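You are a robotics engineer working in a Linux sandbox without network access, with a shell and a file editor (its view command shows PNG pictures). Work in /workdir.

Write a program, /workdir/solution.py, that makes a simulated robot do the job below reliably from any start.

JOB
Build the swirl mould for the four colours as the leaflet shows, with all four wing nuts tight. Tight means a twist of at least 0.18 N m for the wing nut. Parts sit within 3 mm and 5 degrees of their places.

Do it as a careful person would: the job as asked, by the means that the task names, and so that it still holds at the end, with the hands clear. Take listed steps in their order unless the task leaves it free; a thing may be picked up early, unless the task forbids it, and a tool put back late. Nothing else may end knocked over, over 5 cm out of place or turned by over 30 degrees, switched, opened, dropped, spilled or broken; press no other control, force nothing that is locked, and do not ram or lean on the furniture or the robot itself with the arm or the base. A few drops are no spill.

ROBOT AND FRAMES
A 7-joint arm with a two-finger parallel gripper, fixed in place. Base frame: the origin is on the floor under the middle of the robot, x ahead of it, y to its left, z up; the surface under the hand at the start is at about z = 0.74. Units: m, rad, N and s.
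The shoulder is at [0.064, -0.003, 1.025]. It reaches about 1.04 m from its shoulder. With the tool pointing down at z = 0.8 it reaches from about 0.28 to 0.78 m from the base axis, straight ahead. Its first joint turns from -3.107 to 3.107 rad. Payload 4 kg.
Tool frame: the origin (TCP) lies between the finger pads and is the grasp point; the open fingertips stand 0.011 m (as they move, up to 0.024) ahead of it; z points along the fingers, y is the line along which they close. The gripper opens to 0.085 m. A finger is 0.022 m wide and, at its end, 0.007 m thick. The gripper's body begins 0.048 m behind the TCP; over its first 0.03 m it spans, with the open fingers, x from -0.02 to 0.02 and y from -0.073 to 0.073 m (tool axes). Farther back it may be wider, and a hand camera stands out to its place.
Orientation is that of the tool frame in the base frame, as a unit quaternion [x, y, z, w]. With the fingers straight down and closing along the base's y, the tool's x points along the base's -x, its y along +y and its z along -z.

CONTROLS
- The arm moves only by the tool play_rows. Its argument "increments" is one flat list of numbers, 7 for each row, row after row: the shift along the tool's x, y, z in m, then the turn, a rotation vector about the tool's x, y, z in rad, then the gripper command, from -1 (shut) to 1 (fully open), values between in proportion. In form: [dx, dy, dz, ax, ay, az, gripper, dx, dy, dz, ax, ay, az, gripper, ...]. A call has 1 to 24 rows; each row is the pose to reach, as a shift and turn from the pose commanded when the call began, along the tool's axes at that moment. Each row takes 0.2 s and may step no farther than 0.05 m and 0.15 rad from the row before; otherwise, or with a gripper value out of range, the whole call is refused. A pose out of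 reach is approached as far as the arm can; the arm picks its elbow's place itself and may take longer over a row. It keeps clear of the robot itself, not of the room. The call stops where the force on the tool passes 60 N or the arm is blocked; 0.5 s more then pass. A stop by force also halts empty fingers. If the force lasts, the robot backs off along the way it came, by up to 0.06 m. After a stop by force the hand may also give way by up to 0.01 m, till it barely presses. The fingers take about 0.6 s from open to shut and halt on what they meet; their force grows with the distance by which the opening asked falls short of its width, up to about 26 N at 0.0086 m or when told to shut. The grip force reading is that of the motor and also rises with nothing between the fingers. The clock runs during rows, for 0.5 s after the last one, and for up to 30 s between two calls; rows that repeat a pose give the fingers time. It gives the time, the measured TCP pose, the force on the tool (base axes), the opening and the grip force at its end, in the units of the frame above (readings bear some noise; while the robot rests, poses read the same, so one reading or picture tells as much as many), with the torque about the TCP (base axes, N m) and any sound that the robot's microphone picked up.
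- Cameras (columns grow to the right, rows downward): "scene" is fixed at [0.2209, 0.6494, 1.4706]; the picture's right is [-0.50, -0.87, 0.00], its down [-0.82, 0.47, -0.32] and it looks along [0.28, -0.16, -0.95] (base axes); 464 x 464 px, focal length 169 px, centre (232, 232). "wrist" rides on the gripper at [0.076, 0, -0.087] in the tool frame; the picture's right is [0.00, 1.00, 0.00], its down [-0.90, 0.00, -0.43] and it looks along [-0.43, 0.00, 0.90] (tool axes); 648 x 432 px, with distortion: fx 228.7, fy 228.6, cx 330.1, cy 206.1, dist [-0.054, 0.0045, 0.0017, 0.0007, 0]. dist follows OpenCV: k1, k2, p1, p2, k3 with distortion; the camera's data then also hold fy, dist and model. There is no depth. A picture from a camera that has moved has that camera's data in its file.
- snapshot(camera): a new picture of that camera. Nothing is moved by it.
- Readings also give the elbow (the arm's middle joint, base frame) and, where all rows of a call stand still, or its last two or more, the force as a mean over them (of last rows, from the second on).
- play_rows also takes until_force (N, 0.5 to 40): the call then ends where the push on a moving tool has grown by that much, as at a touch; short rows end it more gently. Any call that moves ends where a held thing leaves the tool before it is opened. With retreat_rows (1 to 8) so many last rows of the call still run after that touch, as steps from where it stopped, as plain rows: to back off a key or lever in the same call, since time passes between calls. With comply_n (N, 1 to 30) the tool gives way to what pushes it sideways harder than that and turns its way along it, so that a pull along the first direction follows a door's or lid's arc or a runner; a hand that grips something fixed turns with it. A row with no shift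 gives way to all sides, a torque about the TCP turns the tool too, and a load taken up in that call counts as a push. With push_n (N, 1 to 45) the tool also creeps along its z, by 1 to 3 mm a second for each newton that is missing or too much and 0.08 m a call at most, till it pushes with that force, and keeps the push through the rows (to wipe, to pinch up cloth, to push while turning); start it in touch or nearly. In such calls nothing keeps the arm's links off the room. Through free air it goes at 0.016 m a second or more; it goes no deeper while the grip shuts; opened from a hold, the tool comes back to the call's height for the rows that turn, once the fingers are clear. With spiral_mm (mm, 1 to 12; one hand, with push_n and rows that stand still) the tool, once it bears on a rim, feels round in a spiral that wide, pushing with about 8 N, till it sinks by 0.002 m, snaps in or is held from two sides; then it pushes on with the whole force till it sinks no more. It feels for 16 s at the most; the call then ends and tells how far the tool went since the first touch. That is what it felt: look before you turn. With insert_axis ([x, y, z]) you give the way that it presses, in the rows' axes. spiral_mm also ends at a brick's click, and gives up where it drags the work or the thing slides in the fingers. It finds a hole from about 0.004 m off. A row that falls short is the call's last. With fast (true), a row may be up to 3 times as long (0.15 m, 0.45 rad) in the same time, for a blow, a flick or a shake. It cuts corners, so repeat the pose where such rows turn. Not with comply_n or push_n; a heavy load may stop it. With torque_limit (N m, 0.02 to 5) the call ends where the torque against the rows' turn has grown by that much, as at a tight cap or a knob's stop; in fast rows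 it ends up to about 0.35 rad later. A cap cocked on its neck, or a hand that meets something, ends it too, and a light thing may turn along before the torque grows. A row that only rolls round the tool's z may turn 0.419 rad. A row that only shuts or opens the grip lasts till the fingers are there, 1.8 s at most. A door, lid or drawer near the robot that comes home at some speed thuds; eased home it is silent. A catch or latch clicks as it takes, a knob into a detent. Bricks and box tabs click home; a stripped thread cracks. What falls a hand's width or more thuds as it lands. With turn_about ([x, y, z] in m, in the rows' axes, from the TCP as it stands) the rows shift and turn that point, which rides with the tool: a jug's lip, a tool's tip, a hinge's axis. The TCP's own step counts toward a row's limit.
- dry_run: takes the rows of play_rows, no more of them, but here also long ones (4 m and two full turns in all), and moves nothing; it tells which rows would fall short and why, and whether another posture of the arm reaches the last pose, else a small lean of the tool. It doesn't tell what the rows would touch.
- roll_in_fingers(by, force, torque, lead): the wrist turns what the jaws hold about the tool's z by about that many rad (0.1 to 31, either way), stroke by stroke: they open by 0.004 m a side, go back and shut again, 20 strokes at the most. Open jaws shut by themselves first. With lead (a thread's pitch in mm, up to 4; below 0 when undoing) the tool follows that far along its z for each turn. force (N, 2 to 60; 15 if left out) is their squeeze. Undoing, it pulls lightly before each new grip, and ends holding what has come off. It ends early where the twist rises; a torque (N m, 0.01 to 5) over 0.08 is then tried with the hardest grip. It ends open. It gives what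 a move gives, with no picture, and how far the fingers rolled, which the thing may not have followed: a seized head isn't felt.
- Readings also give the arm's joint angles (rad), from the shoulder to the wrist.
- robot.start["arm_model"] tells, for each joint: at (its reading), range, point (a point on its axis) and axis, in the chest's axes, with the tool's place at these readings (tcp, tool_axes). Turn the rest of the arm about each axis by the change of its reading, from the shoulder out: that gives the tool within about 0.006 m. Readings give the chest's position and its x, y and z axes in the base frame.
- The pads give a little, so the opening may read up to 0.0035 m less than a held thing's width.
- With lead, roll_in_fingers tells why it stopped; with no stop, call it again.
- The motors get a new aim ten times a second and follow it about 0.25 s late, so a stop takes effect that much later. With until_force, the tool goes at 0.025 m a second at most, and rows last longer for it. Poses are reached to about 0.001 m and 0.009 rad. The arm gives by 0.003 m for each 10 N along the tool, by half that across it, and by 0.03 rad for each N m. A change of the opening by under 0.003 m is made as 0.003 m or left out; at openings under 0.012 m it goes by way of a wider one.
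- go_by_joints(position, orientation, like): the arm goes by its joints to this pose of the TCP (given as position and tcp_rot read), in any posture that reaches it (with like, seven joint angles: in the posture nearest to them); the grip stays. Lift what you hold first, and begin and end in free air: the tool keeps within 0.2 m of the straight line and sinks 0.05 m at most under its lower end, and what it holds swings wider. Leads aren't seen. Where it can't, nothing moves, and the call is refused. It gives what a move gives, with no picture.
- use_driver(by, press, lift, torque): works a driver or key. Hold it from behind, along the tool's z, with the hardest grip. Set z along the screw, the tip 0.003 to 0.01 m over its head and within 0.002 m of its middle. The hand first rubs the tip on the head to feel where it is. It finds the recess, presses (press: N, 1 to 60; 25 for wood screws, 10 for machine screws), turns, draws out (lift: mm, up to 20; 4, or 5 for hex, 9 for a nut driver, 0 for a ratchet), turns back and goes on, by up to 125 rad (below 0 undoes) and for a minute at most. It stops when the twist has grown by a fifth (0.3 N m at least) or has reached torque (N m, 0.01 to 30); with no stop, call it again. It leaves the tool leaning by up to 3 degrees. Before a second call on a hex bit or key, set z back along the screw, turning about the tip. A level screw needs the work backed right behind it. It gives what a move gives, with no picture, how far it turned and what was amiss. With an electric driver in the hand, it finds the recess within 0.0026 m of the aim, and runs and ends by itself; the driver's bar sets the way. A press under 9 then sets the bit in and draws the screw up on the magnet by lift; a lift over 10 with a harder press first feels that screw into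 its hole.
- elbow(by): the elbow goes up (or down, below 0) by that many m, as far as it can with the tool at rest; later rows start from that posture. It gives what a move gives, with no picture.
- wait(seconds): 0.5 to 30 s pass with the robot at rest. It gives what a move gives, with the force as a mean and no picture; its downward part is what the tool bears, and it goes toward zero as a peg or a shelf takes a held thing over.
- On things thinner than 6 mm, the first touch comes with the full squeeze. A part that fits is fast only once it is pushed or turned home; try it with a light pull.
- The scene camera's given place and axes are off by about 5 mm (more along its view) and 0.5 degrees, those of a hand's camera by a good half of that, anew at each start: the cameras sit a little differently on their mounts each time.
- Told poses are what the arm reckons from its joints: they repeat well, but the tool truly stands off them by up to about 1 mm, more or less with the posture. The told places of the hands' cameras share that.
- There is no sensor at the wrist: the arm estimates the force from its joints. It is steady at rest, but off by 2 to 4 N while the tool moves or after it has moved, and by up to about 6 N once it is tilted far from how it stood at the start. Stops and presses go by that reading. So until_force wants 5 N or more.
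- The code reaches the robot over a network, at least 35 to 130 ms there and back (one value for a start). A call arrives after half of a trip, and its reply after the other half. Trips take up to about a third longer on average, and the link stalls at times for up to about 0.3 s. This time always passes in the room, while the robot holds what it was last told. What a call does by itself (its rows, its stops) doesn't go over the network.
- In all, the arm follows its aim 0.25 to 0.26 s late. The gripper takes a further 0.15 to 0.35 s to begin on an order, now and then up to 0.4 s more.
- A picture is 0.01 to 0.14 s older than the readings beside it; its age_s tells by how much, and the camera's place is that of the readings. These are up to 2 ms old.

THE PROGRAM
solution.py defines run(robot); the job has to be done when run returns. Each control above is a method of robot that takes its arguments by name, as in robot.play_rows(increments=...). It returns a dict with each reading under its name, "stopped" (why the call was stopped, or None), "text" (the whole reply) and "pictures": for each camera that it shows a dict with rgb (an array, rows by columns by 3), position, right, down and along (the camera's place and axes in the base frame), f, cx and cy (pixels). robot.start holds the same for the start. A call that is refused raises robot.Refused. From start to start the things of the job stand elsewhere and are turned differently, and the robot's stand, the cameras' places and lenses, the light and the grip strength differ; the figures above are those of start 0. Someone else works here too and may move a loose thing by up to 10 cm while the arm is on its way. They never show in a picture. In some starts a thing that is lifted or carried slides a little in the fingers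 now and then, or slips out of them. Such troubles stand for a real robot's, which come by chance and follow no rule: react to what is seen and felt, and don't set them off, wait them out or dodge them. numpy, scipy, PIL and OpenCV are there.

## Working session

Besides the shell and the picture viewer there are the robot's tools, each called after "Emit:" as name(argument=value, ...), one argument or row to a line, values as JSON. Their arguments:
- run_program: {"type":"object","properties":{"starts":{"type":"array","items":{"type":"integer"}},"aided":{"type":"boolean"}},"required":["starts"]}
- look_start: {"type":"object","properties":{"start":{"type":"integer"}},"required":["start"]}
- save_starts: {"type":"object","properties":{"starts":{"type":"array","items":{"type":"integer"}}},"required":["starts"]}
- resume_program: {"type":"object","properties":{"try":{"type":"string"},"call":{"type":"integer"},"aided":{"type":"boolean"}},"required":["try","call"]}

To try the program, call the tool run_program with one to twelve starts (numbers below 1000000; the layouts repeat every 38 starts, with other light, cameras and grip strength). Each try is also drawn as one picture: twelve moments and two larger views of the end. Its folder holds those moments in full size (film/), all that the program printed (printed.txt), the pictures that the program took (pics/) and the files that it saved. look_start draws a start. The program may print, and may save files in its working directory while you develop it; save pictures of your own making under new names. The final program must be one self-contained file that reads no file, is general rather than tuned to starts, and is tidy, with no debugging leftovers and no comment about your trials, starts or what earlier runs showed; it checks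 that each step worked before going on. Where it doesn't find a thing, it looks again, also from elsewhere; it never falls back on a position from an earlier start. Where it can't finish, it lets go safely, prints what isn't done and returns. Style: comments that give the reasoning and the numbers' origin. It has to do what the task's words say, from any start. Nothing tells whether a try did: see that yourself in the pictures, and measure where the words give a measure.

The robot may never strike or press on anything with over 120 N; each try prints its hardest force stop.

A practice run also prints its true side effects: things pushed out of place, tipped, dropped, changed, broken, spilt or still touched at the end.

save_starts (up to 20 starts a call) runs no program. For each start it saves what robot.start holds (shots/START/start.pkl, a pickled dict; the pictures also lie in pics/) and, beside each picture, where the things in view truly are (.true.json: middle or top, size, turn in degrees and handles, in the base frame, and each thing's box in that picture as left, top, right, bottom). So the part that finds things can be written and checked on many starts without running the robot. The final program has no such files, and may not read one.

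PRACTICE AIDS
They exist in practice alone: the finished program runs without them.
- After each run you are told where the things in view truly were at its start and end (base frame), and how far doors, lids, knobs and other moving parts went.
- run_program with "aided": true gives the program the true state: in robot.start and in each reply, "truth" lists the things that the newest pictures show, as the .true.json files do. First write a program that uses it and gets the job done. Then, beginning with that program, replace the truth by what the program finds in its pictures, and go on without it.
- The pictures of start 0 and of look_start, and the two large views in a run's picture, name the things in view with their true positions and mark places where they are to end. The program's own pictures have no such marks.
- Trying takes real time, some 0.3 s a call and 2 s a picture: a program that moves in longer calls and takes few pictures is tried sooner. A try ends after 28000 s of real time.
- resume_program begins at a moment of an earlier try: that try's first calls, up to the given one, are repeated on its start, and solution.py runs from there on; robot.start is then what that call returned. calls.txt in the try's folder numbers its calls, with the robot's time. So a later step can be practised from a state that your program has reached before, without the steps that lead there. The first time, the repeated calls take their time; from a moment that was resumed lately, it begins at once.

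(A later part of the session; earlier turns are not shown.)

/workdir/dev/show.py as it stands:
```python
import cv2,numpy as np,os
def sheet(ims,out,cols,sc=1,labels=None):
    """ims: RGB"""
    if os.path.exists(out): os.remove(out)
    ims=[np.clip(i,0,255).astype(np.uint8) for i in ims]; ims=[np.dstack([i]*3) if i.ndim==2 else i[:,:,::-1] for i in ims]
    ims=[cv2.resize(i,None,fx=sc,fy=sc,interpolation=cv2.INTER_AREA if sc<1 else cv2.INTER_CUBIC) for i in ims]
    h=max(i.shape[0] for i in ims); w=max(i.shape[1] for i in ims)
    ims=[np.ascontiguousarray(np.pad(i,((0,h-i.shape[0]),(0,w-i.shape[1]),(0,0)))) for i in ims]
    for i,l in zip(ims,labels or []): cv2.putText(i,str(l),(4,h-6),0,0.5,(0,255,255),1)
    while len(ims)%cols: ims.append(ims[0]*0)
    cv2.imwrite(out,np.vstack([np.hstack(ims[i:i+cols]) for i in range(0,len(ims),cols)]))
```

```bash
cd /workdir; cat src/80_builder.py src/90_run.py dev/aid.py dev/full.py dev/quick.py
```

```text
# ---------------------------------------------------------------------------
# The job: look round, then one step after the other, each planned from what was last seen.
# ---------------------------------------------------------------------------

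LOOKOUT = 1.05  # the fingers pass over the leaflet's top, 0.27 m above the table


class Builder(Hands):
    def __init__(self, robot):
        super().__init__(robot)
        self.rounds = 0
        self.wood = None
        self.overview = []  # pictures that show where the table ends

    def find_table(self):
        """First sight of the table. The hand starts rolled close to its stop, so it turns the short way."""
        azimuth, radius, height = to_polar(self.arm.tcp)[:3]
        self.go(from_polar(azimuth, radius, max(height, LOOKOUT), np.sign(self.arm.reply["joint angles"][6]) * np.pi / 2))
        scene = self.robot.snapshot(camera="scene")["pictures"]["scene"]
        self.overview += [Picture(scene, self.arm.tcp, self.arm.opening, inv(self.arm.tcp) @ camera_place(scene)), self.look()]
        self.world = World(find_table(self.overview, [wood_colour([picture]) for picture in self.overview]))

    def sweep(self, radius, height, roll):
        """Pictures along an arc over the table, drawn in where the room's walls are near. Each round has other places."""
        load, obstacles = self.load(WIDEST), self.world.obstacles(self.held)
        turns = np.linspace(-52, 52, 6) + (-7, 0, 7)[self.rounds % 3]
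        azimuths = np.minimum(heading(self.world.table[:3, 0]) + turns * DEG, JOINT_HIGH[0] - 6 * DEG)
        pictures = []
        for azimuth in azimuths[::1 if to_polar(self.arm.tcp)[0] < azimuths.mean() else -1]:
            options = (from_polar(azimuth, drawn_in, height, roll) for drawn_in in np.arange(radius, 0.33, -0.03))
            for T in options:
                if joints(T) is not None and clearance(placed(load, T), obstacles, 0.06) > 0.05:
                    self.travel(T, None if self.held else WIDEST)
                    pictures.append(self.look())
                    pictures[-1].hand = np.vstack([placed(load[:-len(hand(WIDEST))], self.arm.tcp), pictures[-1].hand])
                    break
        return pictures

    def look_round(self):
        """Two sweeps, with the camera on either side of the hand, and from them all that is on the table."""
        if not self.world:
            self.find_table()
        world, first = self.world, not self.world.things
        height = LOOKOUT if first or self.held else LOOKOUT - 0.07
        roll = np.copysign(np.pi / 2, to_polar(self.arm.tcp)[3])
        self.rounds += 1
        pictures = []
        for radius, roll in ((0.42, roll), (0.62, -roll)):
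            pictures += self.sweep(radius, height, roll)
            if not pictures:
                raise Trouble("there is no room to look round")
            if first:
                self.wood = wood_colour(pictures)
                world.table = find_table(self.overview + pictures,
                                         [wood_colour([picture]) for picture in self.overview] + [self.wood] * len(pictures))
        if first:
            find_mould(table_survey(world, pictures, self.wood), world)
            self.mount = calibrate(pictures, self.mount, world.base.pose)
            for picture in pictures:
                picture.set_mount(self.mount)
        take_stock(world, pictures, self.wood, self.held)

    def look_from_both_sides(self, point):
        """Two pictures of a place, from as low and near as there is room for."""
        azimuth, radius = to_polar(pose(point))[:2]
        obstacles = self.world.obstacles()
        rolls = np.linspace(1, -1, 7) * np.copysign(80 * DEG, to_polar(self.arm.tcp)[3])
        for above, back in sorted(itertools.product(np.arange(0.06, 0.22, 0.02), np.arange(0, 0.32, 0.02)), key=sum):
            poses = [from_polar(azimuth, radius - np.copysign(back, radius - 0.45), point[2] + above, roll) for roll in rolls]
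            if all(joints(T) is not None and clearance(placed(hand(WIDEST), T), obstacles) > 0.025 for T in poses):
                self.travel(poses[0], WIDEST)
                first = self.look()
                self.follow(rows_along(poses))
                return [first, self.look()]
        raise Trouble("there is no room for a closer look")

    def holds_on(self, thing):
        """Has a close look at a loose part, and tells how it can be taken."""
        point = (*middle(thing.shape, thing.pose)[:2], min(corners(thing.boxes)[:, 2].max(), OVERHEAD))
        find_again(self.world, thing, self.look_from_both_sides(np.array(point)), self.wood)
        return holds_for(thing.shape, thing.pose, self.world.obstacles(thing))

    def look_into_seat(self, shape, seat):
        """A part that was lost over its seat may have dropped in."""
        world, self.doubt = self.world, None
        thing = Thing(shape, world.base.pose @ seat, seat)
        pictures = self.look_from_both_sides(np.array([*thing.pose[:2, 3], corners(thing.boxes)[:, 2].max()]))
        twins = [other for other in world.loose(shape) if clearance(other.boxes, thing.boxes) < 0]
        world.things = [other for other in world.things if other not in twins]
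        self.locate_mould(pictures)
        found = fit_seated(world, thing, pictures)
        thing.pose = found.pose
        world.things += [thing] if found.support > SEEN + 0.1 else twins

    def carry_on(self, thing, holds, seats):
        """Brings a part into the first of these seats that it can, or else to a free spot. Tells if it found a way."""
        moves = ((best_fitting(self.world, thing, holds, seat), seat) for seat in seats)
        move, seat = next((option for option in moves if option[0]), (None, None))
        if not move and thing.shape is not DIVIDER:  # a divider can't stand by itself
            move = best_set_down(self.world, thing, holds)
        if not move:
            return False
        if not self.held:
            self.take(thing, move)
            self.lift(PULL_OUT)
        if seat is None:
            self.set_down(move.leave)
        else:
            self.slide_in(seat, move.leave)
            thing.seat, self.doubt = seat, None
            self.let_go(move.leave.opening)
            self.confirm(thing, [self.look()])
        return True

    def haul(self, path):
        """Slides the mould along a path by its first wall."""
        world = self.world
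        wall = world.built(WALL)[0]
        obstacles = world.obstacles(wall, world.base)
        moves = []
        for grasp, take in holds_for(WALL, wall.pose, obstacles):
            leave = best_stop((path[-1] @ inv(path[0]) @ take.part)[None], grasp, 0.01, obstacles)
            moves += [Move(grasp.cost + take.cost + leave.cost, grasp, take, leave)] if leave else []
        if not moves:
            raise Trouble("the mould can't be held to slide it")
        move = min(moves, key=lambda move: move.cost)
        self.take(wall, move)
        self.held = None
        tool = inv(path[0]) @ self.arm.aim
        self.arm.play([T @ tool for T in path], until_force=25)
        world.move_mould(self.arm.tcp @ inv(tool))
        self.let_go(move.leave.opening)
        self.locate_mould([self.look()], [wall])

    def step(self):
        """Does the next thing that is to be done. Tells if there was one."""
        world, shape = self.world, due(self.world)
        if self.held:
            self.locate_held(self.look())
            seats = open_seats(world, shape) if self.held.shape is shape else []
            if not self.carry_on(self.held, [Hold(self.grasp, Stop(0, None, None))], seats):
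                raise Trouble(f"there is no place for the {self.held.shape.name}")
            return True
        if self.doubt:
            self.look_into_seat(*self.doubt)
            return True
        for nut in world.built(NUT):
            if not nut.tight:
                self.screw_down(nut)
                return True
        if shape is None:
            return False
        # The small parts may lie where the mould has to pass, or where its walls would keep the hand from them.
        path = haul_path(world, world.loose(COMB, NUT))
        world.keep_out = site(path)
        for thing in world.loose(COMB, BAR, NUT) if shape in (WALL, PIN) else []:
            thing.cleared = thing.cleared or not crowded(world, thing)
            if not thing.cleared and holds_for(thing.shape, thing.pose, world.obstacles(thing)):
                thing.cleared = True
                if self.carry_on(thing, self.holds_on(thing), []):
                    return True
        if len(path) > 1 and len(world.built()) > 1:
            self.haul(haul_path(world, []))
            return True
        for thing, seat in pairing(world, shape):
            if self.carry_on(thing, self.holds_on(thing), [seat] + open_seats(world, shape)):
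                return True
        raise Trouble(f"no {shape.name} is found that can be taken")

    def back_off(self):
        """From wherever a step ended, out into free air."""
        arm = self.arm
        if self.held and not self.holding():
            self.held, self.among_things = None, arm.tcp[2, 3] < OVERHEAD
        if not self.held and self.among_things:
            arm.set_jaws(self.release)
            arm.go(arm.aim @ shift(z=-STAND_OFF), step=0.02)
            self.among_things = False
        rows = climb(arm.aim, TABLE + 0.22, 0.6)
        if gap(rows[0], rows[-1])[0] > MM:
            arm.play(rows_along(rows, 0.02))

    def progress(self):
        return sum(1 + thing.tight for thing in self.world.built()) if self.world else 0

    def finish(self):
        """Puts down what is still held, clears the hand, and tells what isn't done."""
        try:
            self.back_off()
            if self.held:
                self.put_down()
                self.back_off()
        except Trouble as trouble:
            print(f"The hand may not be clear: {trouble}.")
        left = [f"{count} {shape.name}(s) to put in" for shape in SEATS
                if (count := len(open_seats(self.world, shape) if self.world else SEATS[shape]))]
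        left += ["a nut to tighten" for nut in (self.world.built(NUT) if self.world else []) if not nut.tight]
        print("Not done: " + ", ".join(left) + "." if left else "The mould is built and its four nuts are tight.")

    def put_down(self):
        """The last resort for a held part: down on the freest spot, the way it hangs."""
        spots = free_spots(self.world, self.held)
        if not spots:
            raise Trouble(f"there is no room for the {self.held.shape.name}")
        azimuth, radius = to_polar(pose(spots[0]))[:2]
        self.travel(from_polar(azimuth, radius, *to_polar(self.arm.aim)[2:]))
        self.arm.go(at_height(self.arm.aim, TABLE), step=CREEP, until_force=TOUCH)
        self.let_go(self.release)


# Troubles come by chance, and most are over after one more look. So many in a row with no part built in are not.
MOST_TROUBLES = 8
MOST_STEPS = 200


def run(robot):
    builder = Builder(robot)
    troubles, lost = 0, True
    for _ in range(MOST_STEPS):
        try:
            done = builder.progress()
            if lost:
                builder.back_off()
                builder.look_round()
                lost = False
            if not builder.step():
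                break
            if builder.progress() > done:
                troubles = 0
        except Trouble as trouble:
            troubles, lost = troubles + 1, True
            if troubles == MOST_TROUBLES:
                print(f"Giving up, since {trouble}.")
                break
            print(f"Looking again, since {trouble}.")
    builder.finish()

import pickle, time, sys, traceback
LOG=open('log.txt','w')
def log(*a):
    print(*a,file=LOG,flush=True)
KIND={'mould base':BASE,'brass pin':PIN,'long mould wall':WALL,'slotted mould end':END,'divider':DIVIDER,'spacer comb':COMB,'clamp bar':BAR,'wing nut':NUT,'divider board':DIVIDER_BOARD,'mould wall board':WALL_BOARD,'swirl mould leaflet':LEAFLET}
def fmt(T): return f"{np.round(T[:3,3]/MM,1).tolist()} {np.round(rotvec(T)/DEG,1).tolist()}"
TRUTH={}
class Spy:
    def __init__(s,robot):
        s.r=robot; s.start=robot.start; s.Refused=robot.Refused; s.n=0; s.truth=[]; s.t=0
    def __getattr__(s,name):
        f=getattr(s.r,name)
        def g(**k):
            o=f(**k); s.n+=1
            if name=='snapshot':
                tr=o.get('truth',[]); s.truth=tr['things'] if isinstance(tr,dict) else tr
                log(f'#{s.n} snapshot')
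            elif name=='dry_run': log(f'#{s.n} dry',o['text'])
            else:
                s.t=o['time_s']
                kk={a:b for a,b in k.items() if a!='increments'}
                log(f"#{s.n} {name} {len(k.get('increments',[]))//7} {kk or ''} t={o['time_s']} p={o['position']} F={o['force']} M={o['ft_torque']} op={o['opening']} ff={o['finger_force']} j3={o['joint angles'][2]} {(o['stopped'] or '')[:90]}",{a:b for a,b in o.items() if a not in('stopped','text','time_s','position','tcp_rot','force','ft_torque','opening','finger_force','joint angles','elbow','chest position','chest axes','pictures','truth') and not a.startswith(('joints allow','stopped in','mean force'))} or '')
            return o
        return g
_fit=fit; FITS=open('fits.pkl','wb'); NPIC=[0]; QUIET=[0]
_look=Hands.look
def look(self):
    p=_look(self); NPIC[0]+=1; p.k=NPIC[0]
    pickle.dump(('pic',p.k,p.tool,p.opening,self.mount,self.robot.n,self.robot.truth),FITS); FITS.flush()
    return p
Hands.look=look
def fit(shape,T,pictures,others,spread,axes=None,search=6,**k):
    f=_fit(shape,T,pictures,others,spread,axes,search,**k)
    if len(pictures)<3 and not QUIET[0] and hasattr(pictures[0],'k'):
        log(f'   fit {shape.name} p{pictures[0].k} n={f.count} s={f.support:.2f} d={fmt(inv(T)@f.pose)}')
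        pickle.dump(('fit',[p.k for p in pictures],shape.name if shape.name!='mould' else (shape.edges.astype(np.float32),shape.radii.astype(np.float32),shape.cores),T,others.astype(np.float32),spread,axes,search,f.pose,f.support),FITS); FITS.flush()
    return f
_find=find
def find(*a,**k):
    QUIET[0]+=1
    try: return _find(*a,**k)
    finally: QUIET[0]-=1
def freeze(w):
    return dict(table=w.table,cloth=w.cloth,keep_out=w.keep_out,things=[(t.shape.name,t.pose,None if t.seat is None else (-1 if t.shape is BASE else [s is t.seat for s in SEATS[t.shape]].index(True)),t.tight,t.cleared) for t in w.things])
def thaw(d):
    w=World(d['table']); w.cloth=d['cloth']; w.keep_out=d['keep_out']; S={s.name:s for s in KIND.values()}
    for n,T,k,tight,cl in d['things']:
        t=Thing(S[n],T); t.seat=None if k is None else np.eye(4) if k<0 else SEATS[S[n]][k]; t.tight=tight; t.cleared=cl; w.things.append(t)
    return w
def save_state(h,tag):
    if not h.world: return
    d=dict(world=freeze(h.world),mount=h.mount,aim=h.arm.aim,tcp=h.arm.tcp,jaws=h.arm.jaws,n=h.robot.n,wood=h.wood,rounds=h.rounds,release=h.release,grip=h.grip,taken=h.taken,grasp=h.grasp and tuple(h.grasp),held=h.world.things.index(h.held) if h.held in h.world.things else None,k=NPIC[0])
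    pickle.dump(('state',h.robot.n,tag,d),FITS); FITS.flush()
def load_state(h,run,n):
    f=open(f'/workdir/runs/{run}/fits.pkl','rb')
    while 1:
        r=pickle.load(f)
        if r[0]=='state' and r[1]==n: break
    d=r[3]; h.world=thaw(d['world']); h.arm.aim=d['aim']; h.arm.jaws=d['jaws']; h.robot.n=n
    for k in ('mount','wood','rounds','release','grip','taken'): setattr(h,k,d[k])
    h.grasp=d['grasp'] and Grasp(*d['grasp']); h.held=None if d['held'] is None else h.world.things[d['held']]
def wrap_method(name,before=None,after=None,quiet=0):
    f=getattr(Builder,name)
    def g(self,*a,**k):
        if before: before(self,*a)
        QUIET[0]+=quiet
        try: o=f(self,*a,**k)
        finally: QUIET[0]-=quiet
        if after: after(self,o,*a)
        return o
    setattr(Builder,name,g)
def lean(T): return round(np.degrees(np.arccos(np.clip(-T[2,2],-1,1))))
def verror(h,t):
    c=[x for x in h.robot.truth if KIND.get(x['name']) is t.shape]
    if not c: return ''
    m=middle(t.shape,t.pose); x=min(c,key=lambda x:np.linalg.norm(m-x['centre']))
    return f"err={np.round((m-x['centre'])/MM,1).tolist()} tilt {x['tilt']}/{np.degrees(np.arccos(np.clip(t.pose[2,2],-1,1))):.0f} yaw {x['yaw']}/{heading(t.pose[:3,0])/DEG:.1f}"
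wrap_method('step',lambda h:(save_state(h,'step'),log(f'=== STEP call {h.robot.n} t={h.robot.t} built {len(h.world.built())}')))
wrap_method('look_round',lambda h:(save_state(h,'round'),log(f'=== ROUND call {h.robot.n}')),lambda h,o:log('=== STOCK',' '.join(f'{s.name}:{len(h.world.all_of(s))}' for s in KIND.values() if len(h.world.all_of(s))!=(KINDS[s].count if s in KINDS else 1)) or 'complete'))
wrap_method('back_off',lambda h:(save_state(h,'back'),log(f'=== BACK call {h.robot.n}')))
wrap_method('holds_on',None,lambda h,o,t:log('=== holds',t.shape.name,len(o),verror(h,t)))
wrap_method('take',lambda h,t,m:log('=== take',t.shape.name,'lean',lean(m.take.part@m.grasp.pose),lean(m.leave.part@m.grasp.pose),'w',m.grasp.width,'open',round(m.take.opening,4),round(m.leave.opening,4),'cost',round(m.cost,2)))
wrap_method('set_down',lambda h,l:log('=== set_down',fmt(l.part)))
wrap_method('haul',lambda h,p:log('=== haul',np.round(gap(p[0],p[-1]),3)))
_fs=fit_seated
def fit_seated(w,t,p):
    QUIET[0]+=t.shape is NUT
    f=_fs(w,t,p); QUIET[0]-=t.shape is NUT
    if t.shape is NUT: log(f'=== nut s={f.support:.2f} n={f.count}',fmt(inv(w.base.pose@t.seat)@f.pose))
    return f
wrap_method('look_into_seat',None,lambda h,o,s,seat:log('=== into seat',s.name,len(h.world.built(s))))
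_Trouble=Trouble.__init__
def _ti(s,*a): _Trouble(s,*a); log('=== TROUBLE',*a)
Trouble.__init__=_ti

_run=None
def main(robot):
    try: job(Spy(robot))
    except Exception: log(traceback.format_exc()); print(traceback.format_exc()[-600:])

# screw down only the first nut
_sd=Builder.screw_down
def screw_down(self,nut):
    if any(t.tight for t in self.world.built(NUT)): nut.tight=True
    else: _sd(self,nut)
Builder.screw_down=screw_down
```

```bash
cd /workdir; cat dev/data.py dev/sub.py dev/sim.py dev/slides.py; ls runs/023_start52 runs/023_start52/pics | head -30; ls runs/023_start52/pics | wc -l; df -h /workdir | tail -1
```

```text
import sys,pickle; sys.path.insert(0,'/workdir'); sys.path.insert(0,'/workdir/dev')
from lib import *
import lib
from show import sheet
np.set_printoptions(suppress=True,linewidth=200,precision=3)
KIND={'mould base':BASE,'brass pin':PIN,'long mould wall':WALL,'slotted mould end':END,'divider':DIVIDER,'spacer comb':COMB,'clamp bar':BAR,'wing nut':NUT,'divider board':DIVIDER_BOARD,'mould wall board':WALL_BOARD,'swirl mould leaflet':LEAFLET}
def true_pose(t):
    s=KIND[t['name']]; T=pose(t['centre'],(0,0,t['yaw']*DEG))
    if s is BAR: T=T@turn_z(np.pi/2)
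    if s is LEAFLET: return at_height(T,0.74)@shift(0,-0.0965,0.003)@turn_x(55*DEG)
    if t['tilt']>45: T=T@turn_x(np.pi/2)
    return T@shift(z=-t['size'][2]/2)
def tcp_of(r): return pose(r['position'],Rotation.from_quat(r['tcp_rot']).as_rotvec())
def load(i):
    d=pickle.load(open(f'/workdir/data/s{i}.pkl','rb'))
    M=inv(tcp_of(d['start']))@camera_place(d['start']['pictures']['wrist'])
    pics=[Picture(x['pic'],tcp_of(x['reply']),x['reply']['opening'],M) for x in d['data']]
    th=[(KIND[t['name']],true_pose(t),t) for t in d['truth'] if t['name'] in KIND]
    return pics,th,M,d
def draw(pic,items,others=None,sc=2,col=(255,255,0)):
    im=cv2.resize(pic.rgb,None,fx=sc,fy=sc,interpolation=cv2.INTER_CUBIC).clip(0,255).astype(np.uint8)
    for k,it in enumerate(items):
        s,T=it[:2]
        o=np.vstack([NO_BOXES]+[placed(x[0].boxes,x[1]) for j,x in enumerate(items) if j!=k])
        P,_=seen_edges(s,T,pic,o)
        for u in (pic.project(carry(T,P))+0.5)*sc-0.5: cv2.circle(im,(int(u[0]*16),int(u[1]*16)),12,col,-1,cv2.LINE_AA,4)
    return im
def wire(im,pic,boxes,sc=2,col=(255,0,0)):
    for b in boxes:
        c=corners(b[None])
        for i,j in itertools.combinations(range(8),2):
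            if bin(i^j).count('1')==1:
                u=(pic.project(np.linspace(c[i],c[j],6))+0.5)*sc-0.5
                if pic.inside(u/sc,-100).all(): cv2.polylines(im,[(u*16).astype(np.int32)],False,col,1,cv2.LINE_AA,4)
    return im
def things(i):
    import json
    th={}
    for c in ('scene','wrist'):
        for t in json.load(open(f'/workdir/shots/{i}/pics/000_{c}.true.json'))['things']:
            th[(t['name'],tuple(t['centre']))]=t
    return [(KIND[t['name']],true_pose(t),t) for t in th.values() if t['name'] in KIND]
COL={'base':(150,150,160),'wall':(255,255,255),'pin':(255,200,0),'end':(255,100,160),'divider':(0,200,200),'comb':(120,90,60),'bar':(200,200,255),'nut':(255,60,60),'leaflet':(200,200,120)}
def topview(items,extra=(),sc=500,x0=-0.25,y0=-0.55,n=1.5):
    im=np.zeros((int(n*sc),int(n*sc),3),np.uint8)
    px=lambda P:(np.c_[(y0+n-P[:,1])*sc,(x0+n-P[:,0])*sc]*16).astype(np.int32)
    cv2.circle(im,tuple(int(v) for v in px(SHOULDER[None])[0]),int(0.70*sc*16),(0,90,0),1,cv2.LINE_AA,4)
    for boxes,col in [(placed(it[0].boxes,it[1]),COL.get(it[0].name,(70,90,130))) for it in items]+list(extra):
        for b in boxes: cv2.polylines(im,[cv2.convexHull(px(corners(b[None])))],True,col,1,cv2.LINE_AA,4)
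    return im
def table_from_scene(st):
    sc=st['pictures']['scene']
    p=Picture(sc,np.eye(4),0.085,camera_place(sc))
    xs=np.arange(-0.8,1.5,0.005); X,Y=np.meshgrid(xs,xs)
    px=p.project(np.dstack([X,Y,0*X+TABLE])); o=sample(p.rgb,px)*p.inside(px)[...,None]
    l=np.log(o+4); a=l[...,0]-l[...,1]; b=l[...,1]-l[...,2]
    m=((a>0.08)&(a<0.6)&(b>0.15)&(b<0.75)).astype(np.uint8)
    m=cv2.morphologyEx(m,cv2.MORPH_OPEN,np.ones((5,5)))
    n,lab,stt,c=cv2.connectedComponentsWithStats(cv2.dilate(m,np.ones((9,9))))
    k=1+np.argmax(stt[1:,4])
    pts=np.c_[X[(lab==k)&(m>0)],Y[(lab==k)&(m>0)]].astype(np.float32)
    r=cv2.minAreaRect(pts); ang=round(r[2]%90/45)%2*45*DEG
    u=np.array([np.cos(ang),np.sin(ang)]); v=np.array([-u[1],u[0]])
    far=np.percentile(pts@u,99.8); right=np.percentile(pts@v,0.3)
    return pose((*((far-0.4)*u+(right+0.66)*v),TABLE),(0,0,ang)),np.array([0.4,0.66])
def true_world(i):
    import os
    st=pickle.load(open(f'/workdir/shots/{i}/start.pkl','rb'))
    w=World(table_from_scene(st)[0]); th=things(i)
    if os.path.exists(f'/workdir/data/w{i}.pkl'): w.table,w.cloth,_=pickle.load(open(f'/workdir/data/w{i}.pkl','rb'))
    if os.path.exists(f'/workdir/data/s{i}.pkl'):
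        for x in load(i)[1]:
            if not any(y[0] is x[0] and np.linalg.norm(np.subtract(x[2]['centre'],y[2]['centre']))<0.004 for y in th): th.append(x)
    w.things=[Thing(s,T) for s,T,t in th]
    def frame(P,Q):
        P=np.array(P)*MM; Q=np.array(Q); a=heading(Q[1]-Q[0])-heading(P[1]-P[0])
        T=turn_z(a); return moved(T,(*(Q.mean(0)[:2]-carry(T,(*P.mean(0),0))[:2]),TABLE))
    side=lambda t:t.pose[:3,3]@w.table[:3,1]; depth=lambda t:t.pose[:3,3]@w.table[:3,0]
    if not w.all_of(WALL_BOARD): w.things.append(Thing(WALL_BOARD,frame([(35,-75),(35,75)],[t.pose[:3,3] for t in sorted(w.all_of(END),key=depth)])))
    if not w.all_of(DIVIDER_BOARD): w.things.append(Thing(DIVIDER_BOARD,frame([(103,0),(27,0)],[t.pose[:3,3] for t in sorted(w.all_of(DIVIDER),key=side)[::2]])))
    if not w.all_of(LEAFLET): w.things.append(Thing(LEAFLET,w.table@shift(0.07,0.05)@turn_z(-np.pi/2)@shift(z=0.003)@turn_x(55*DEG)))
    w.base.seat=np.eye(4)
    return w
SHAPES={s.name:s for s in KIND.values()}; SHAPES['grooves']=WALL.grooves
class Run:
    def __init__(s,name):
        import glob
        s.dir=f'/workdir/runs/{name}'; s.files=sorted(glob.glob(s.dir+'/pics/*_wrist.png')); s.meta={}; s.fits=[]; s.states={}; s.truth={}
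        f=open(s.dir+'/fits.pkl','rb')
        try:
            while 1:
                r=pickle.load(f)
                if r[0]=='pic': s.meta[r[1]]=r[2:6]; s.truth[r[1]]=r[6] if len(r)>6 else []
                elif r[0]=='state': s.states[r[1]]=dict(r[3],tag=r[2])
                else:
                    sh=SHAPES[r[2]] if isinstance(r[2],str) else Shape('mould','grey',0)
                    if sh.name=='mould': sh.edges,sh.radii,sh.boxes=[x.astype(float) for x in r[2]]; sh.cores=sh.boxes
                    s.fits.append(dict(k=r[1][0],ks=r[1],shape=sh,T=r[3],others=r[4].astype(float),spread=r[5],axes=r[6],search=r[7],out=r[8],support=r[9]))
        except EOFError: pass
        s.files=s.files[len(s.files)-len(s.meta):]
    def pic(s,k,mount=None):
        import json
        f=s.files[k-1]; d=json.load(open(f[:-3]+'json')); d['rgb']=cv2.imread(f)[:,:,::-1]
        tool,op,M,n=s.meta[k]
        p=Picture(d,tool,op,s.meta[max(s.meta)][2] if mount is None else mount); p.k=k
        return p
    def between(s,a,b): return [k for k,m in s.meta.items() if a<m[3]<=b]
    def world(s,n):
        d=s.states[n]['world']; w=World(d['table']); w.cloth=d['cloth']; w.keep_out=d['keep_out']
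        for n,T,k,tight,cl in d['things']:
            t=Thing(SHAPES[n],T); t.seat=None if k is None else np.eye(4) if k<0 else SEATS[SHAPES[n]][k]; t.tight=tight; t.cleared=cl; w.things.append(t)
        return w
    def show(s,k,sc=2,key='out'):
        p=s.pic(k); im=cv2.resize(p.rgb,None,fx=sc,fy=sc,interpolation=cv2.INTER_CUBIC).clip(0,255).astype(np.uint8)
        for f in s.fits:
            if k in f['ks']: dots(im,p,f['shape'],f[key],f['others'],sc,(0,255,255) if f['shape'].name=='mould' else (255,255,0))
        return im
def dots(im,p,shape,T,others,sc,col):
    P,_=seen_edges(shape,T,p,others)
    for u in (p.project(carry(T,P))+0.5)*sc-0.5: cv2.circle(im,(int(u[0]*16),int(u[1]*16)),14,col,-1,cv2.LINE_AA,4)
    return im
def sub(path,*pairs):
    path='/workdir/'+path; s=open(path).read()
    for a,b in zip(pairs[::2],pairs[1::2]):
        assert s.count(a)==1,(path,a,s.count(a))
        s=s.replace(a,b)
    open(path,'w').write(s)
def cut(path,start,end,new):
    path='/workdir/'+path; s=open(path).read(); a=s.index(start); b=s.index(end,a) if end else len(s)
    open(path,'w').write(s[:a]+new+s[b:])
# the real Builder.step with the hands faked
from data import *
import time
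def lean(T): return np.degrees(np.arccos(np.clip(-T[2,2],-1,1)))
class Fake(Builder):
    def __init__(s,w):
        s.world=w; s.held=s.doubt=None; s.out=[]; s.at=from_polar(heading(w.table[:3,0]),0.5,1.05,0)
    def look(s): return None
    def confirm(s,*a): pass
    def holds_on(s,t): return holds_for(t.shape,t.pose,s.world.obstacles(t))
    def take(s,t,m):
        t.pose=m.take.part; A=t.pose@m.grasp.pose; s.m=m; s.held=t
        s.r1=route(s.at,A@shift(z=-STAND_OFF),hand(m.take.opening),s.world.obstacles()); s.at=A
    def lift(s,h): s.at=moved(s.at,h*UP)
    def put(s,leave,rise,tag):
        t,m=s.held,s.m; B=leave.part@m.grasp.pose
        r2=route(s.at,moved(B,rise*UP),np.vstack([hand(m.grasp.width),placed(t.shape.boxes,inv(m.grasp.pose))]),s.world.obstacles(t))
        if tag or lean(s.at)>11 or not(s.r1 and r2): s.out.append(f"{t.shape.name[0]}{tag}{lean(s.at):.0f}/{lean(B):.0f}"+('' if s.r1 else '!R1')+('' if r2 else '!R2'))
        s.at=B@shift(z=-STAND_OFF); t.pose=leave.part; s.held=None
        if tag and t.pose[2,2]>0.85: t.pose=resting(t.shape,pose(t.pose[:3,3],(0,0,heading(t.pose[:3,0]))),corners(t.boxes)[:,2].min())
    def set_down(s,leave): s.put(leave,PULL_OUT,'s' if abs(leave.part[2,2])>0.85 else 'R')
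    def slide_in(s,seat,leave): s.put(leave,ENTRY[s.held.shape]+HOVER+0.015,'')
    def let_go(s,o): pass
    def screw_down(s,n): n.tight=True
    def haul(s,path):
        d=gap(path[0],path[-1]); s.out.append(f'H{d[0]*1000:.0f},{d[1]/DEG:.0f}'); s.world.move_mould(path[-1])
def play(w,n=45):
    f=Fake(w); t0=time.time()
    try:
        for _ in range(n):
            if not f.step(): break
        else: f.out.append('!LOOP')
    except Trouble as e: f.out.append(f'!{e} [{len(w.loose(due(w)))}]')
    return ' '.join(f.out)+f' {time.time()-t0:.0f}s'
def one(i): return play(true_world(i))
if __name__=='__main__':
    from multiprocessing import Pool
    L=[int(a) for a in sys.argv[1:]] or range(38)
    with Pool(2) as p:
        for i,o in zip(L,p.imap(one,L)): print(i,o,flush=True)
from data import *
def episodes(r):
    """runs of pictures in which one part is held: (shape,[(k,prior,fits)])"""
    out=[]; last=None
    for f in r.fits:
        if f['axes'] is None or f['k']==last: continue
        k=last=f['k']; tool=r.meta[k][0]; g=inv(tool)@f['T']
        if out and out[-1][0] is f['shape'] and not any(x['search']==8 and out[-1][1][-1][0]<x['k']<k for x in r.fits): out[-1][1].append((k,g))
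        else: out.append((f['shape'],[(k,g)]))
    return out
def true_off(r,shape,k,g):
    tool=r.meta[k][0]; T=tool@g; m=middle(shape,T)
    c=[x for x in r.truth[k] if KIND.get(x['name']) is shape]
    if not c: return None
    x=min(c,key=lambda x:np.linalg.norm(m-x['centre'])); d=(x['centre']-m)@tool[:3,:3]/MM
    return d,x['tilt'],np.degrees(np.arccos(np.clip(T[2,2],-1,1)))
if __name__=='__main__':
  for name in sys.argv[1:]:
    r=Run(name); print(name)
    for shape,L in episodes(r):
        g0=L[0][1]; o=[(k,true_off(r,shape,k,g0)) for k,_ in L]; o=[(k,x) for k,x in o if x is not None]
        tilt=lambda x:min(abs(x[1]-x[2]),abs(180-x[1]-x[2]))
        if o and max(max(np.linalg.norm(x[0]),tilt(x)) for _,x in o)>2.2:
            show=[o[0]]
            for e in o[1:]:
                if np.linalg.norm(e[1][0]-show[-1][1][0])>2 or abs(tilt(e[1])-tilt(show[-1][1]))>2: show.append(e)
            print('  ',shape.name,len(o),' '.join(f"p{k}:{np.round(x[0]).astype(int).tolist()}t{tilt(x):.0f}".replace(' ','') for k,x in show[:7]))
runs/023_start52:
calls.txt
film
film.png
fits.pkl
log.txt
pics
printed.txt
solution.py

runs/023_start52/pics:
000_scene.json
000_scene.png
000_wrist.json
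000_wrist.png
002_scene.json
002_scene.png
003_wrist.json
003_wrist.png
005_wrist.json
005_wrist.png
008_wrist.json
008_wrist.png
010_wrist.json
010_wrist.png
014_wrist.json
014_wrist.png
017_wrist.json
017_wrist.png
021_wrist.json
1080
/dev/vda        252G  3.4G   78G   5% /
```

```bash
cd /workdir; grep -n '^===' runs/023_start52/log.txt | grep -v STEP | cut -c1-150 | sed -n 1,175p
```

```text
1:=== BACK call 0
2:=== ROUND call 0
37:=== STOCK complete
46:=== holds nut 126 err=[-0.1, -1.0, 0.3] tilt 90/90 yaw 170.0/170.3
47:=== take nut lean 0 0 w 0.0346 open 0.0566 0.0566 cost 0.48
59:=== set_down [445.2, 247.3, 747.3] [84.9, 35.2, 35.2]
80:=== holds wall 20 err=[0.1, 0.8, -1.8] tilt 7/7 yaw 61.0/61.0
81:=== take wall lean 10 10 w 0.02 open 0.042 0.042 cost 0.21
118:=== haul [0.105 0.798]
119:=== take wall lean 0 0 w 0.02 open 0.042 0.042 cost 0.0
142:=== holds wall 27 err=[-0.4, -0.3, 0.0] tilt 0/0 yaw 39.0/39.0
143:=== take wall lean 0 0 w 0.02 open 0.042 0.042 cost 0.08
204:=== holds pin 96 err=[1.3, -0.7, 0.0] tilt 0/0 yaw -51.0/-139.3
205:=== take pin lean 0 0 w 0.01 open 0.032 0.032 cost 0.0
256:=== holds pin 106 err=[1.1, -0.7, 0.0] tilt 0/0 yaw -51.0/-74.4
257:=== take pin lean 0 0 w 0.01 open 0.032 0.032 cost 0.0
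309:=== holds end 26 err=[-0.1, 0.3, 0.0] tilt 0/0 yaw 39.0/38.9
310:=== take end lean 10 10 w 0.012 open 0.034 0.034 cost 0.06
364:=== holds end 40 err=[0.0, 0.0, 0.0] tilt 0/0 yaw 39.0/38.9
365:=== take end lean 10 10 w 0.012 open 0.034 0.034 cost 0.15
419:=== holds divider 32 err=[-0.1, 0.3, 0.0] tilt 0/0 yaw -133.0/-133.1
420:=== take divider lean 0 0 w 0.003 open 0.025 0.025 cost 0.0
522:=== holds divider 20 err=[-0.3, 0.8, 0.0] tilt 0/0 yaw 47.0/46.9
523:=== take divider lean 10 10 w 0.003 open 0.025 0.025 cost 0.29
576:=== holds divider 16 err=[0.3, 0.6, 0.0] tilt 0/0 yaw 47.0/46.8
577:=== take divider lean 20 20 w 0.003 open 0.025 0.017 cost 0.53
630:=== holds comb 70 err=[-0.1, -0.3, 0.0] tilt 0/0 yaw -134.0/46.5
631:=== take comb lean 0 0 w 0.022 open 0.044 0.036 cost 0.24
682:=== holds bar 278 err=[0.1, 0.7, 0.0] tilt 0/0 yaw -43.0/-133.1
683:=== take bar lean 10 10 w 0.03 open 0.052 0.052 cost 0.29
732:=== holds bar 290 err=[0.5, -0.2, 0.0] tilt 0/0 yaw -43.0/46.9
733:=== take bar lean 10 10 w 0.03 open 0.052 0.052 cost 0.29
787:=== holds nut 170 err=[-0.1, -0.2, 0.0] tilt 0/0 yaw -48.0/131.7
788:=== take nut lean 0 0 w 0.0346 open 0.0566 0.0566 cost 0.0
828:=== nut s=0.79 n=151 [-0.3, 0.2, 5.0] [0.0, -0.3, 1.1]
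840:=== nut s=0.80 n=121 [0.0, -0.1, 6.5] [0.1, 0.0, 0.0]
910:=== nut s=0.69 n=143 [0.1, -0.4, 0.6] [-0.1, -0.2, 145.0]
918:=== holds nut 4 err=[-0.0, 1.0, -1.5] tilt 105/106 yaw 14.0/14.5
919:=== take nut lean 19 0 w 0.0103 open 0.0243 0.0323 cost 1.89
927:=== set_down [134.8, 625.5, 755.3] [0.0, -127.3, 127.3]
945:=== holds nut 110 err=[-0.1, 1.2, -1.0] tilt 90/91 yaw 1.0/-179.2
946:=== take nut lean 1 10 w 0.020800000000000003 open 0.0428 0.0428 cost 1.11
958:=== set_down [134.8, 625.5, 755.3] [90.0, 0.0, 0.0]
974:=== holds nut 26 err=[-0.2, 0.8, -0.5] tilt 117/118 yaw 2.0/1.6
975:=== take nut lean 29 10 w 0.0103 open 0.0323 0.0323 cost 2.37
984:=== set_down [134.8, 625.5, 755.3] [0.0, -127.3, 127.3]
1000:=== holds nut 98 err=[0.1, 0.5, -0.8] tilt 90/87 yaw 0.0/-0.6
1001:=== take nut lean 10 0 w 0.0103 open 0.0323 0.0323 cost 1.09
1010:=== set_down [134.8, 625.5, 755.3] [90.0, 0.0, 0.0]
1026:=== holds nut 94 err=[-0.1, 0.3, -1.2] tilt 90/87 yaw 0.0/-0.3
1027:=== take nut lean 10 0 w 0.0103 open 0.0323 0.0323 cost 1.09
1036:=== set_down [134.8, 625.5, 755.3] [0.0, -127.3, 127.3]
1052:=== holds nut 94 err=[-0.5, 0.2, -1.3] tilt 90/88 yaw 0.0/-0.2
1053:=== take nut lean 2 10 w 0.020800000000000003 open 0.0428 0.0428 cost 1.1
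1065:=== set_down [126.2, 620.5, 755.3] [-52.4, 90.7, -90.7]
1081:=== holds nut 90 err=[-0.4, 1.1, -1.3] tilt 90/90 yaw 61.0/60.4
1082:=== take nut lean 10 0 w 0.0103 open 0.0323 0.0323 cost 1.08
1090:=== set_down [134.8, 625.5, 755.3] [90.0, 0.0, 0.0]
1106:=== holds nut 110 err=[-0.8, 1.4, -0.6] tilt 90/91 yaw 0.0/0.3
1107:=== take nut lean 3 10 w 0.020800000000000003 open 0.0428 0.0428 cost 1.14
1119:=== set_down [134.8, 625.5, 755.3] [90.0, 0.0, 0.0]
1135:=== holds nut 86 err=[0.1, 0.8, -1.1] tilt 90/86 yaw 1.0/0.5
1136:=== take nut lean 10 0 w 0.0103 open 0.0323 0.0323 cost 1.09
1145:=== set_down [134.8, 625.5, 755.3] [0.0, -127.3, 127.3]
1161:=== holds nut 110 err=[0.1, 1.2, -0.4] tilt 90/91 yaw 0.0/180.0
1162:=== take nut lean 2 10 w 0.020800000000000003 open 0.0428 0.0428 cost 1.1
1174:=== set_down [134.8, 625.5, 755.3] [90.0, 0.0, 0.0]
1190:=== holds nut 94 err=[-0.7, 0.7, -1.1] tilt 90/87 yaw -2.0/-2.1
1191:=== take nut lean 3 10 w 0.020800000000000003 open 0.0428 0.0428 cost 1.1
1203:=== set_down [126.2, 620.5, 755.3] [-52.4, 90.7, -90.7]
1219:=== holds nut 90 err=[-0.5, 0.8, -0.6] tilt 90/90 yaw 61.0/-119.5
1220:=== take nut lean 2 10 w 0.020800000000000003 open 0.0428 0.0428 cost 1.11
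1231:=== set_down [126.2, 620.5, 755.3] [-52.4, 90.7, -90.7]
1247:=== holds nut 90 err=[-0.7, 0.1, -1.1] tilt 90/90 yaw 61.0/61.0
1248:=== take nut lean 10 0 w 0.0103 open 0.0323 0.0323 cost 1.09
1256:=== set_down [134.8, 625.5, 755.3] [90.0, 0.0, 0.0]
1272:=== holds nut 94 err=[0.4, 0.2, -1.1] tilt 90/87 yaw 0.0/-0.3
1273:=== take nut lean 3 10 w 0.020800000000000003 open 0.0428 0.0428 cost 1.1
1285:=== set_down [126.2, 620.5, 755.3] [-52.4, 90.7, -90.7]
1301:=== holds nut 86 err=[-0.5, 0.1, -0.6] tilt 90/90 yaw 61.0/-119.5
1302:=== take nut lean 0 10 w 0.020800000000000003 open 0.0428 0.0428 cost 1.09
1313:=== set_down [134.8, 625.5, 755.3] [90.0, 0.0, 0.0]
1329:=== holds nut 94 err=[0.0, 0.1, -0.8] tilt 90/87 yaw -2.0/-1.9
1330:=== take nut lean 10 0 w 0.0103 open 0.0323 0.0323 cost 1.1
1339:=== set_down [134.8, 625.5, 755.3] [0.0, -127.3, 127.3]
1355:=== holds nut 114 err=[-0.3, 1.2, -0.3] tilt 90/91 yaw 0.0/0.3
1356:=== take nut lean 3 10 w 0.020800000000000003 open 0.0428 0.0428 cost 1.12
1368:=== set_down [134.8, 625.5, 755.3] [90.0, 0.0, 0.0]
1384:=== holds nut 102 err=[-0.2, 0.9, -0.7] tilt 90/91 yaw 1.0/0.9
1385:=== take nut lean 2 10 w 0.020800000000000003 open 0.0428 0.0428 cost 1.1
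1397:=== set_down [126.2, 620.5, 755.3] [-52.4, 90.7, -90.7]
1413:=== holds nut 82 err=[-1.1, 0.1, -0.9] tilt 90/90 yaw 60.0/-120.1
1414:=== take nut lean 0 10 w 0.020800000000000003 open 0.0428 0.0428 cost 1.09
1425:=== set_down [134.8, 625.5, 755.3] [90.0, 0.0, 0.0]
1441:=== holds nut 102 err=[-0.3, 0.6, -1.0] tilt 90/89 yaw 1.0/1.3
1442:=== take nut lean 1 10 w 0.020800000000000003 open 0.0428 0.0428 cost 1.1
1454:=== set_down [126.2, 620.5, 755.3] [-52.4, 90.7, -90.7]
1470:=== holds nut 90 err=[-0.6, 0.9, -0.9] tilt 90/90 yaw 63.0/62.2
1471:=== take nut lean 10 0 w 0.0103 open 0.0323 0.0323 cost 1.09
1479:=== set_down [134.8, 625.5, 755.3] [90.0, 0.0, 0.0]
1495:=== holds nut 102 err=[-0.6, 0.7, -0.8] tilt 90/88 yaw 0.0/0.1
1496:=== take nut lean 10 0 w 0.0103 open 0.0323 0.0323 cost 1.09
1505:=== set_down [134.8, 625.5, 755.3] [90.0, 0.0, 0.0]
1521:=== holds nut 102 err=[0.4, 0.5, -1.2] tilt 90/91 yaw 3.0/2.5
1522:=== take nut lean 1 10 w 0.020800000000000003 open 0.0428 0.0428 cost 1.1
1534:=== set_down [134.8, 625.5, 755.3] [90.0, 0.0, 0.0]
1551:=== holds nut 94 err=[0.1, 0.3, -1.0] tilt 90/87 yaw 0.0/-0.7
1552:=== take nut lean 3 10 w 0.020800000000000003 open 0.0428 0.0428 cost 1.1
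1564:=== set_down [126.2, 620.5, 755.3] [-52.4, 90.7, -90.7]
1580:=== holds nut 82 err=[-0.2, 0.3, -0.9] tilt 90/90 yaw 60.0/60.3
1581:=== take nut lean 1 10 w 0.020800000000000003 open 0.0428 0.0428 cost 1.1
1592:=== set_down [134.8, 625.5, 755.3] [90.0, 0.0, 0.0]
1608:=== holds nut 94 err=[0.0, 0.6, -1.1] tilt 90/87 yaw -1.0/-0.7
1609:=== take nut lean 3 10 w 0.020800000000000003 open 0.0428 0.0428 cost 1.1
1621:=== set_down [126.2, 620.5, 755.3] [-52.4, 90.7, -90.7]
1637:=== holds nut 82 err=[-1.2, 0.4, -1.2] tilt 90/90 yaw 60.0/60.2
1638:=== take nut lean 0 10 w 0.020800000000000003 open 0.0428 0.0428 cost 1.09
1649:=== set_down [134.8, 625.5, 755.3] [90.0, 0.0, 0.0]
1665:=== holds nut 28 err=[0.4, 0.8, -0.4] tilt 117/118 yaw 2.0/1.9
1666:=== take nut lean 2 30 w 0.0346 open 0.0566 0.0566 cost 1.27
1677:=== set_down [141.9, 608.4, 755.3] [41.8, -100.8, -100.8]
1679:=== TROUBLE the arm did not get where it should (stopped in row 5: the held thing left the tool; the commanded pose is now the measured one)
1680:=== BACK call 1010
1682:=== ROUND call 1011
1711:=== STOCK complete
1719:=== holds nut 42 err=[0.3, 0.6, -0.5] tilt 117/118 yaw 1.0/1.6
1720:=== take nut lean 2 30 w 0.0346 open 0.0566 0.0566 cost 1.15
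1732:=== set_down [141.9, 608.4, 755.3] [41.8, -100.8, -100.8]
1749:=== holds nut 84 err=[0.2, -0.2, -1.1] tilt 90/90 yaw -136.0/-135.4
1750:=== take nut lean 10 0 w 0.020800000000000003 open 0.0428 0.0428 cost 1.09
1762:=== set_down [134.8, 625.5, 755.3] [90.0, 0.0, 0.0]
1780:=== holds nut 98 err=[-0.5, 0.9, -1.5] tilt 90/86 yaw 0.0/-0.7
1781:=== take nut lean 4 10 w 0.020800000000000003 open 0.0428 0.0428 cost 1.11
1793:=== set_down [127.8, 608.4, 755.3] [-84.9, 35.2, -35.2]
1811:=== holds nut 112 err=[-1.1, -0.0, -0.7] tilt 90/90 yaw 134.0/-46.3
1812:=== take nut lean 1 10 w 0.020800000000000003 open 0.0428 0.0428 cost 1.1
1823:=== set_down [134.8, 625.5, 755.3] [90.0, 0.0, 0.0]
1840:=== holds nut 106 err=[0.2, 0.6, -1.3] tilt 90/91 yaw -1.0/-0.1
1841:=== take nut lean 1 10 w 0.020800000000000003 open 0.0428 0.0428 cost 1.1
1853:=== set_down [127.8, 608.4, 755.3] [-84.9, 35.2, -35.2]
1871:=== holds nut 108 err=[-1.1, -0.2, -0.9] tilt 90/90 yaw 136.0/136.2
1872:=== take nut lean 1 10 w 0.020800000000000003 open 0.0428 0.0428 cost 1.1
1883:=== set_down [134.8, 625.5, 755.3] [90.0, 0.0, 0.0]
1900:=== holds nut 112 err=[-0.1, 0.5, -1.0] tilt 90/90 yaw -2.0/-2.0
1901:=== take nut lean 1 10 w 0.020800000000000003 open 0.0428 0.0428 cost 1.1
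1913:=== set_down [126.2, 620.5, 755.3] [-52.4, 90.7, -90.7]
1929:=== holds nut 112 err=[-0.3, 0.3, -0.9] tilt 90/90 yaw 61.0/-119.2
1930:=== take nut lean 10 72 w 0.0346 open 0.0566 0.0566 cost 2.38
1942:=== set_down [596.8, 218.6, 750.3] [3.4, -25.8, -163.1]
1944:=== TROUBLE the arm did not get where it should (stopped in row 12: the held thing left the tool; the commanded pose is now the measured one)
1945:=== BACK call 1209
1947:=== ROUND call 1210
1977:=== STOCK complete
1985:=== holds nut 38 err=[-0.3, 1.1, -1.0] tilt 90/89 yaw 44.0/43.1
1986:=== take nut lean 2 10 w 0.0103 open 0.0323 0.0323 cost 1.21
1995:=== set_down [461.5, 273.1, 747.3] [0.0, -127.3, 127.3]
2012:=== holds nut 102 err=[0.5, 1.0, -0.7] tilt 90/90 yaw 0.0/179.9
2013:=== take nut lean 9 0 w 0.0103 open 0.0323 0.0323 cost 1.07
2022:=== set_down [461.5, 273.1, 747.3] [0.0, -127.3, 127.3]
2038:=== holds nut 106 err=[0.3, 0.7, -1.0] tilt 90/90 yaw 0.0/-179.5
2039:=== take nut lean 2 10 w 0.0103 open 0.0323 0.0323 cost 1.21
2048:=== set_down [461.5, 273.1, 747.3] [0.0, -127.3, 127.3]
2064:=== holds nut 102 err=[0.6, 0.7, -1.2] tilt 90/90 yaw -1.0/178.6
2065:=== take nut lean 10 0 w 0.0103 open 0.0323 0.0323 cost 1.09
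2074:=== set_down [461.5, 273.1, 747.3] [0.0, -127.3, 127.3]
2090:=== holds nut 106 err=[0.0, 0.9, -0.9] tilt 90/90 yaw 0.0/0.7
2091:=== take nut lean 2 10 w 0.0103 open 0.0323 0.0323 cost 1.22
2100:=== set_down [461.5, 273.1, 747.3] [0.0, -127.3, 127.3]
2116:=== holds nut 114 err=[0.1, 1.1, -0.3] tilt 90/90 yaw -1.0/179.7
2117:=== take nut lean 2 10 w 0.0103 open 0.0323 0.0323 cost 1.22
2127:=== set_down [461.5, 273.1, 747.3] [0.0, -127.3, 127.3]
2143:=== holds nut 102 err=[0.3, 1.0, -1.0] tilt 90/90 yaw 1.0/179.8
2144:=== take nut lean 10 0 w 0.0103 open 0.0323 0.0323 cost 1.09
2153:=== set_down [461.5, 273.1, 747.3] [0.0, -127.3, 127.3]
2169:=== holds nut 106 err=[0.2, 1.3, -0.9] tilt 90/90 yaw -1.0/-0.7
```

```bash
cd /workdir; grep -n '^===' runs/023_start52/log.txt | grep -v STEP | grep -E -B2 'TROUBLE' | cut -c1-140 | sed -n 1,70p; tail -3 runs/023_start52/log.txt | cut -c1-200; cat runs/023_start52/printed.txt | tail -5 | cut -c1-200
```

```text
1666:=== take nut lean 2 30 w 0.0346 open 0.0566 0.0566 cost 1.27
1677:=== set_down [141.9, 608.4, 755.3] [41.8, -100.8, -100.8]
1679:=== TROUBLE the arm did not get where it should (stopped in row 5: the held thing left the tool; the commanded pose is now the measured
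--
1930:=== take nut lean 10 72 w 0.0346 open 0.0566 0.0566 cost 2.38
1942:=== set_down [596.8, 218.6, 750.3] [3.4, -25.8, -163.1]
1944:=== TROUBLE the arm did not get where it should (stopped in row 12: the held thing left the tool; the commanded pose is now the measure
--
2462:=== holds nut 106 err=[0.5, 1.2, -0.9] tilt 90/90 yaw 0.0/0.7
2463:=== take nut lean 2 10 w 0.0103 open 0.0323 0.0323 cost 1.22
2473:=== TROUBLE the arm did not get where it should (stopped in row 4: the held thing left the tool; the commanded pose is now the measured
--
2730:=== take nut lean 11 0 w 0.0103 open 0.0323 0.0323 cost 1.11
2739:=== set_down [472.1, 256.2, 747.3] [0.0, -127.3, 127.3]
2741:=== TROUBLE the arm did not get where it should (stopped in row 4: the held thing left the tool; the commanded pose is now the measured
--
2782:=== holds nut 4 err=[0.1, 0.9, -1.1] tilt 117/117 yaw -42.0/-41.4
2783:=== take nut lean 3 30 w 0.0346 open 0.0566 0.0566 cost 4.26
2790:=== TROUBLE the fingers met something on their way to the nut
--
2915:=== holds nut 102 err=[0.2, 1.3, -0.9] tilt 90/91 yaw 0.0/-179.1
2916:=== take nut lean 2 10 w 0.0103 open 0.0323 0.0323 cost 1.21
2925:=== TROUBLE the arm did not get where it should (stopped in row 4: the held thing left the tool; the commanded pose is now the measured
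--
2968:=== take nut lean 28 0 w 0.0103 open 0.0183 0.0323 cost 2.12
2977:=== set_down [134.8, 625.5, 755.3] [0.0, -127.3, 127.3]
2979:=== TROUBLE the arm did not get where it should (stopped in row 21: the held thing left the tool; the commanded pose is now the measure
--
3289:=== holds nut 102 err=[-0.4, 1.4, -1.4] tilt 90/90 yaw 180.0/180.0
3290:=== take nut lean 10 0 w 0.0103 open 0.0323 0.0323 cost 1.1
3299:=== TROUBLE the arm did not get where it should (stopped in row 4: the held thing left the tool; the commanded pose is now the measured
#2197 play_rows 5  t=4065.1 p=[0.4782, 0.2513, 0.8073] F=[3.1, -4.5, -0.6] M=[0.55, 0.49, -0.21] op=0.0319 ff=0.1 j3=-0.325  
#2198 play_rows 4  t=4066.4 p=[0.489, 0.2512, 0.8665] F=[2.0, -1.7, -2.8] M=[0.23, 0.27, -0.03] op=0.0319 ff=0.1 j3=-0.335  
#2199 play_rows 7  t=4068.4 p=[0.4891, 0.2515, 0.9605] F=[2.9, -0.6, -3.0] M=[-0.03, 0.53, 0.05] op=0.0319 ff=0.0 j3=-0.344  
Looking again, since the fingers met something on their way to the nut.
Looking again, since the arm did not get where it should (stopped in row 4: the held thing left the tool; the commanded pose is now the measured one).
Looking again, since the arm did not get where it should (stopped in row 21: the held thing left the tool; the commanded pose is now the measured one).
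Giving up, since the arm did not get where it should (stopped in row 4: the held thing left the tool; the commanded pose is now the measured one).
Not done: 3 nut(s) to put in.
```

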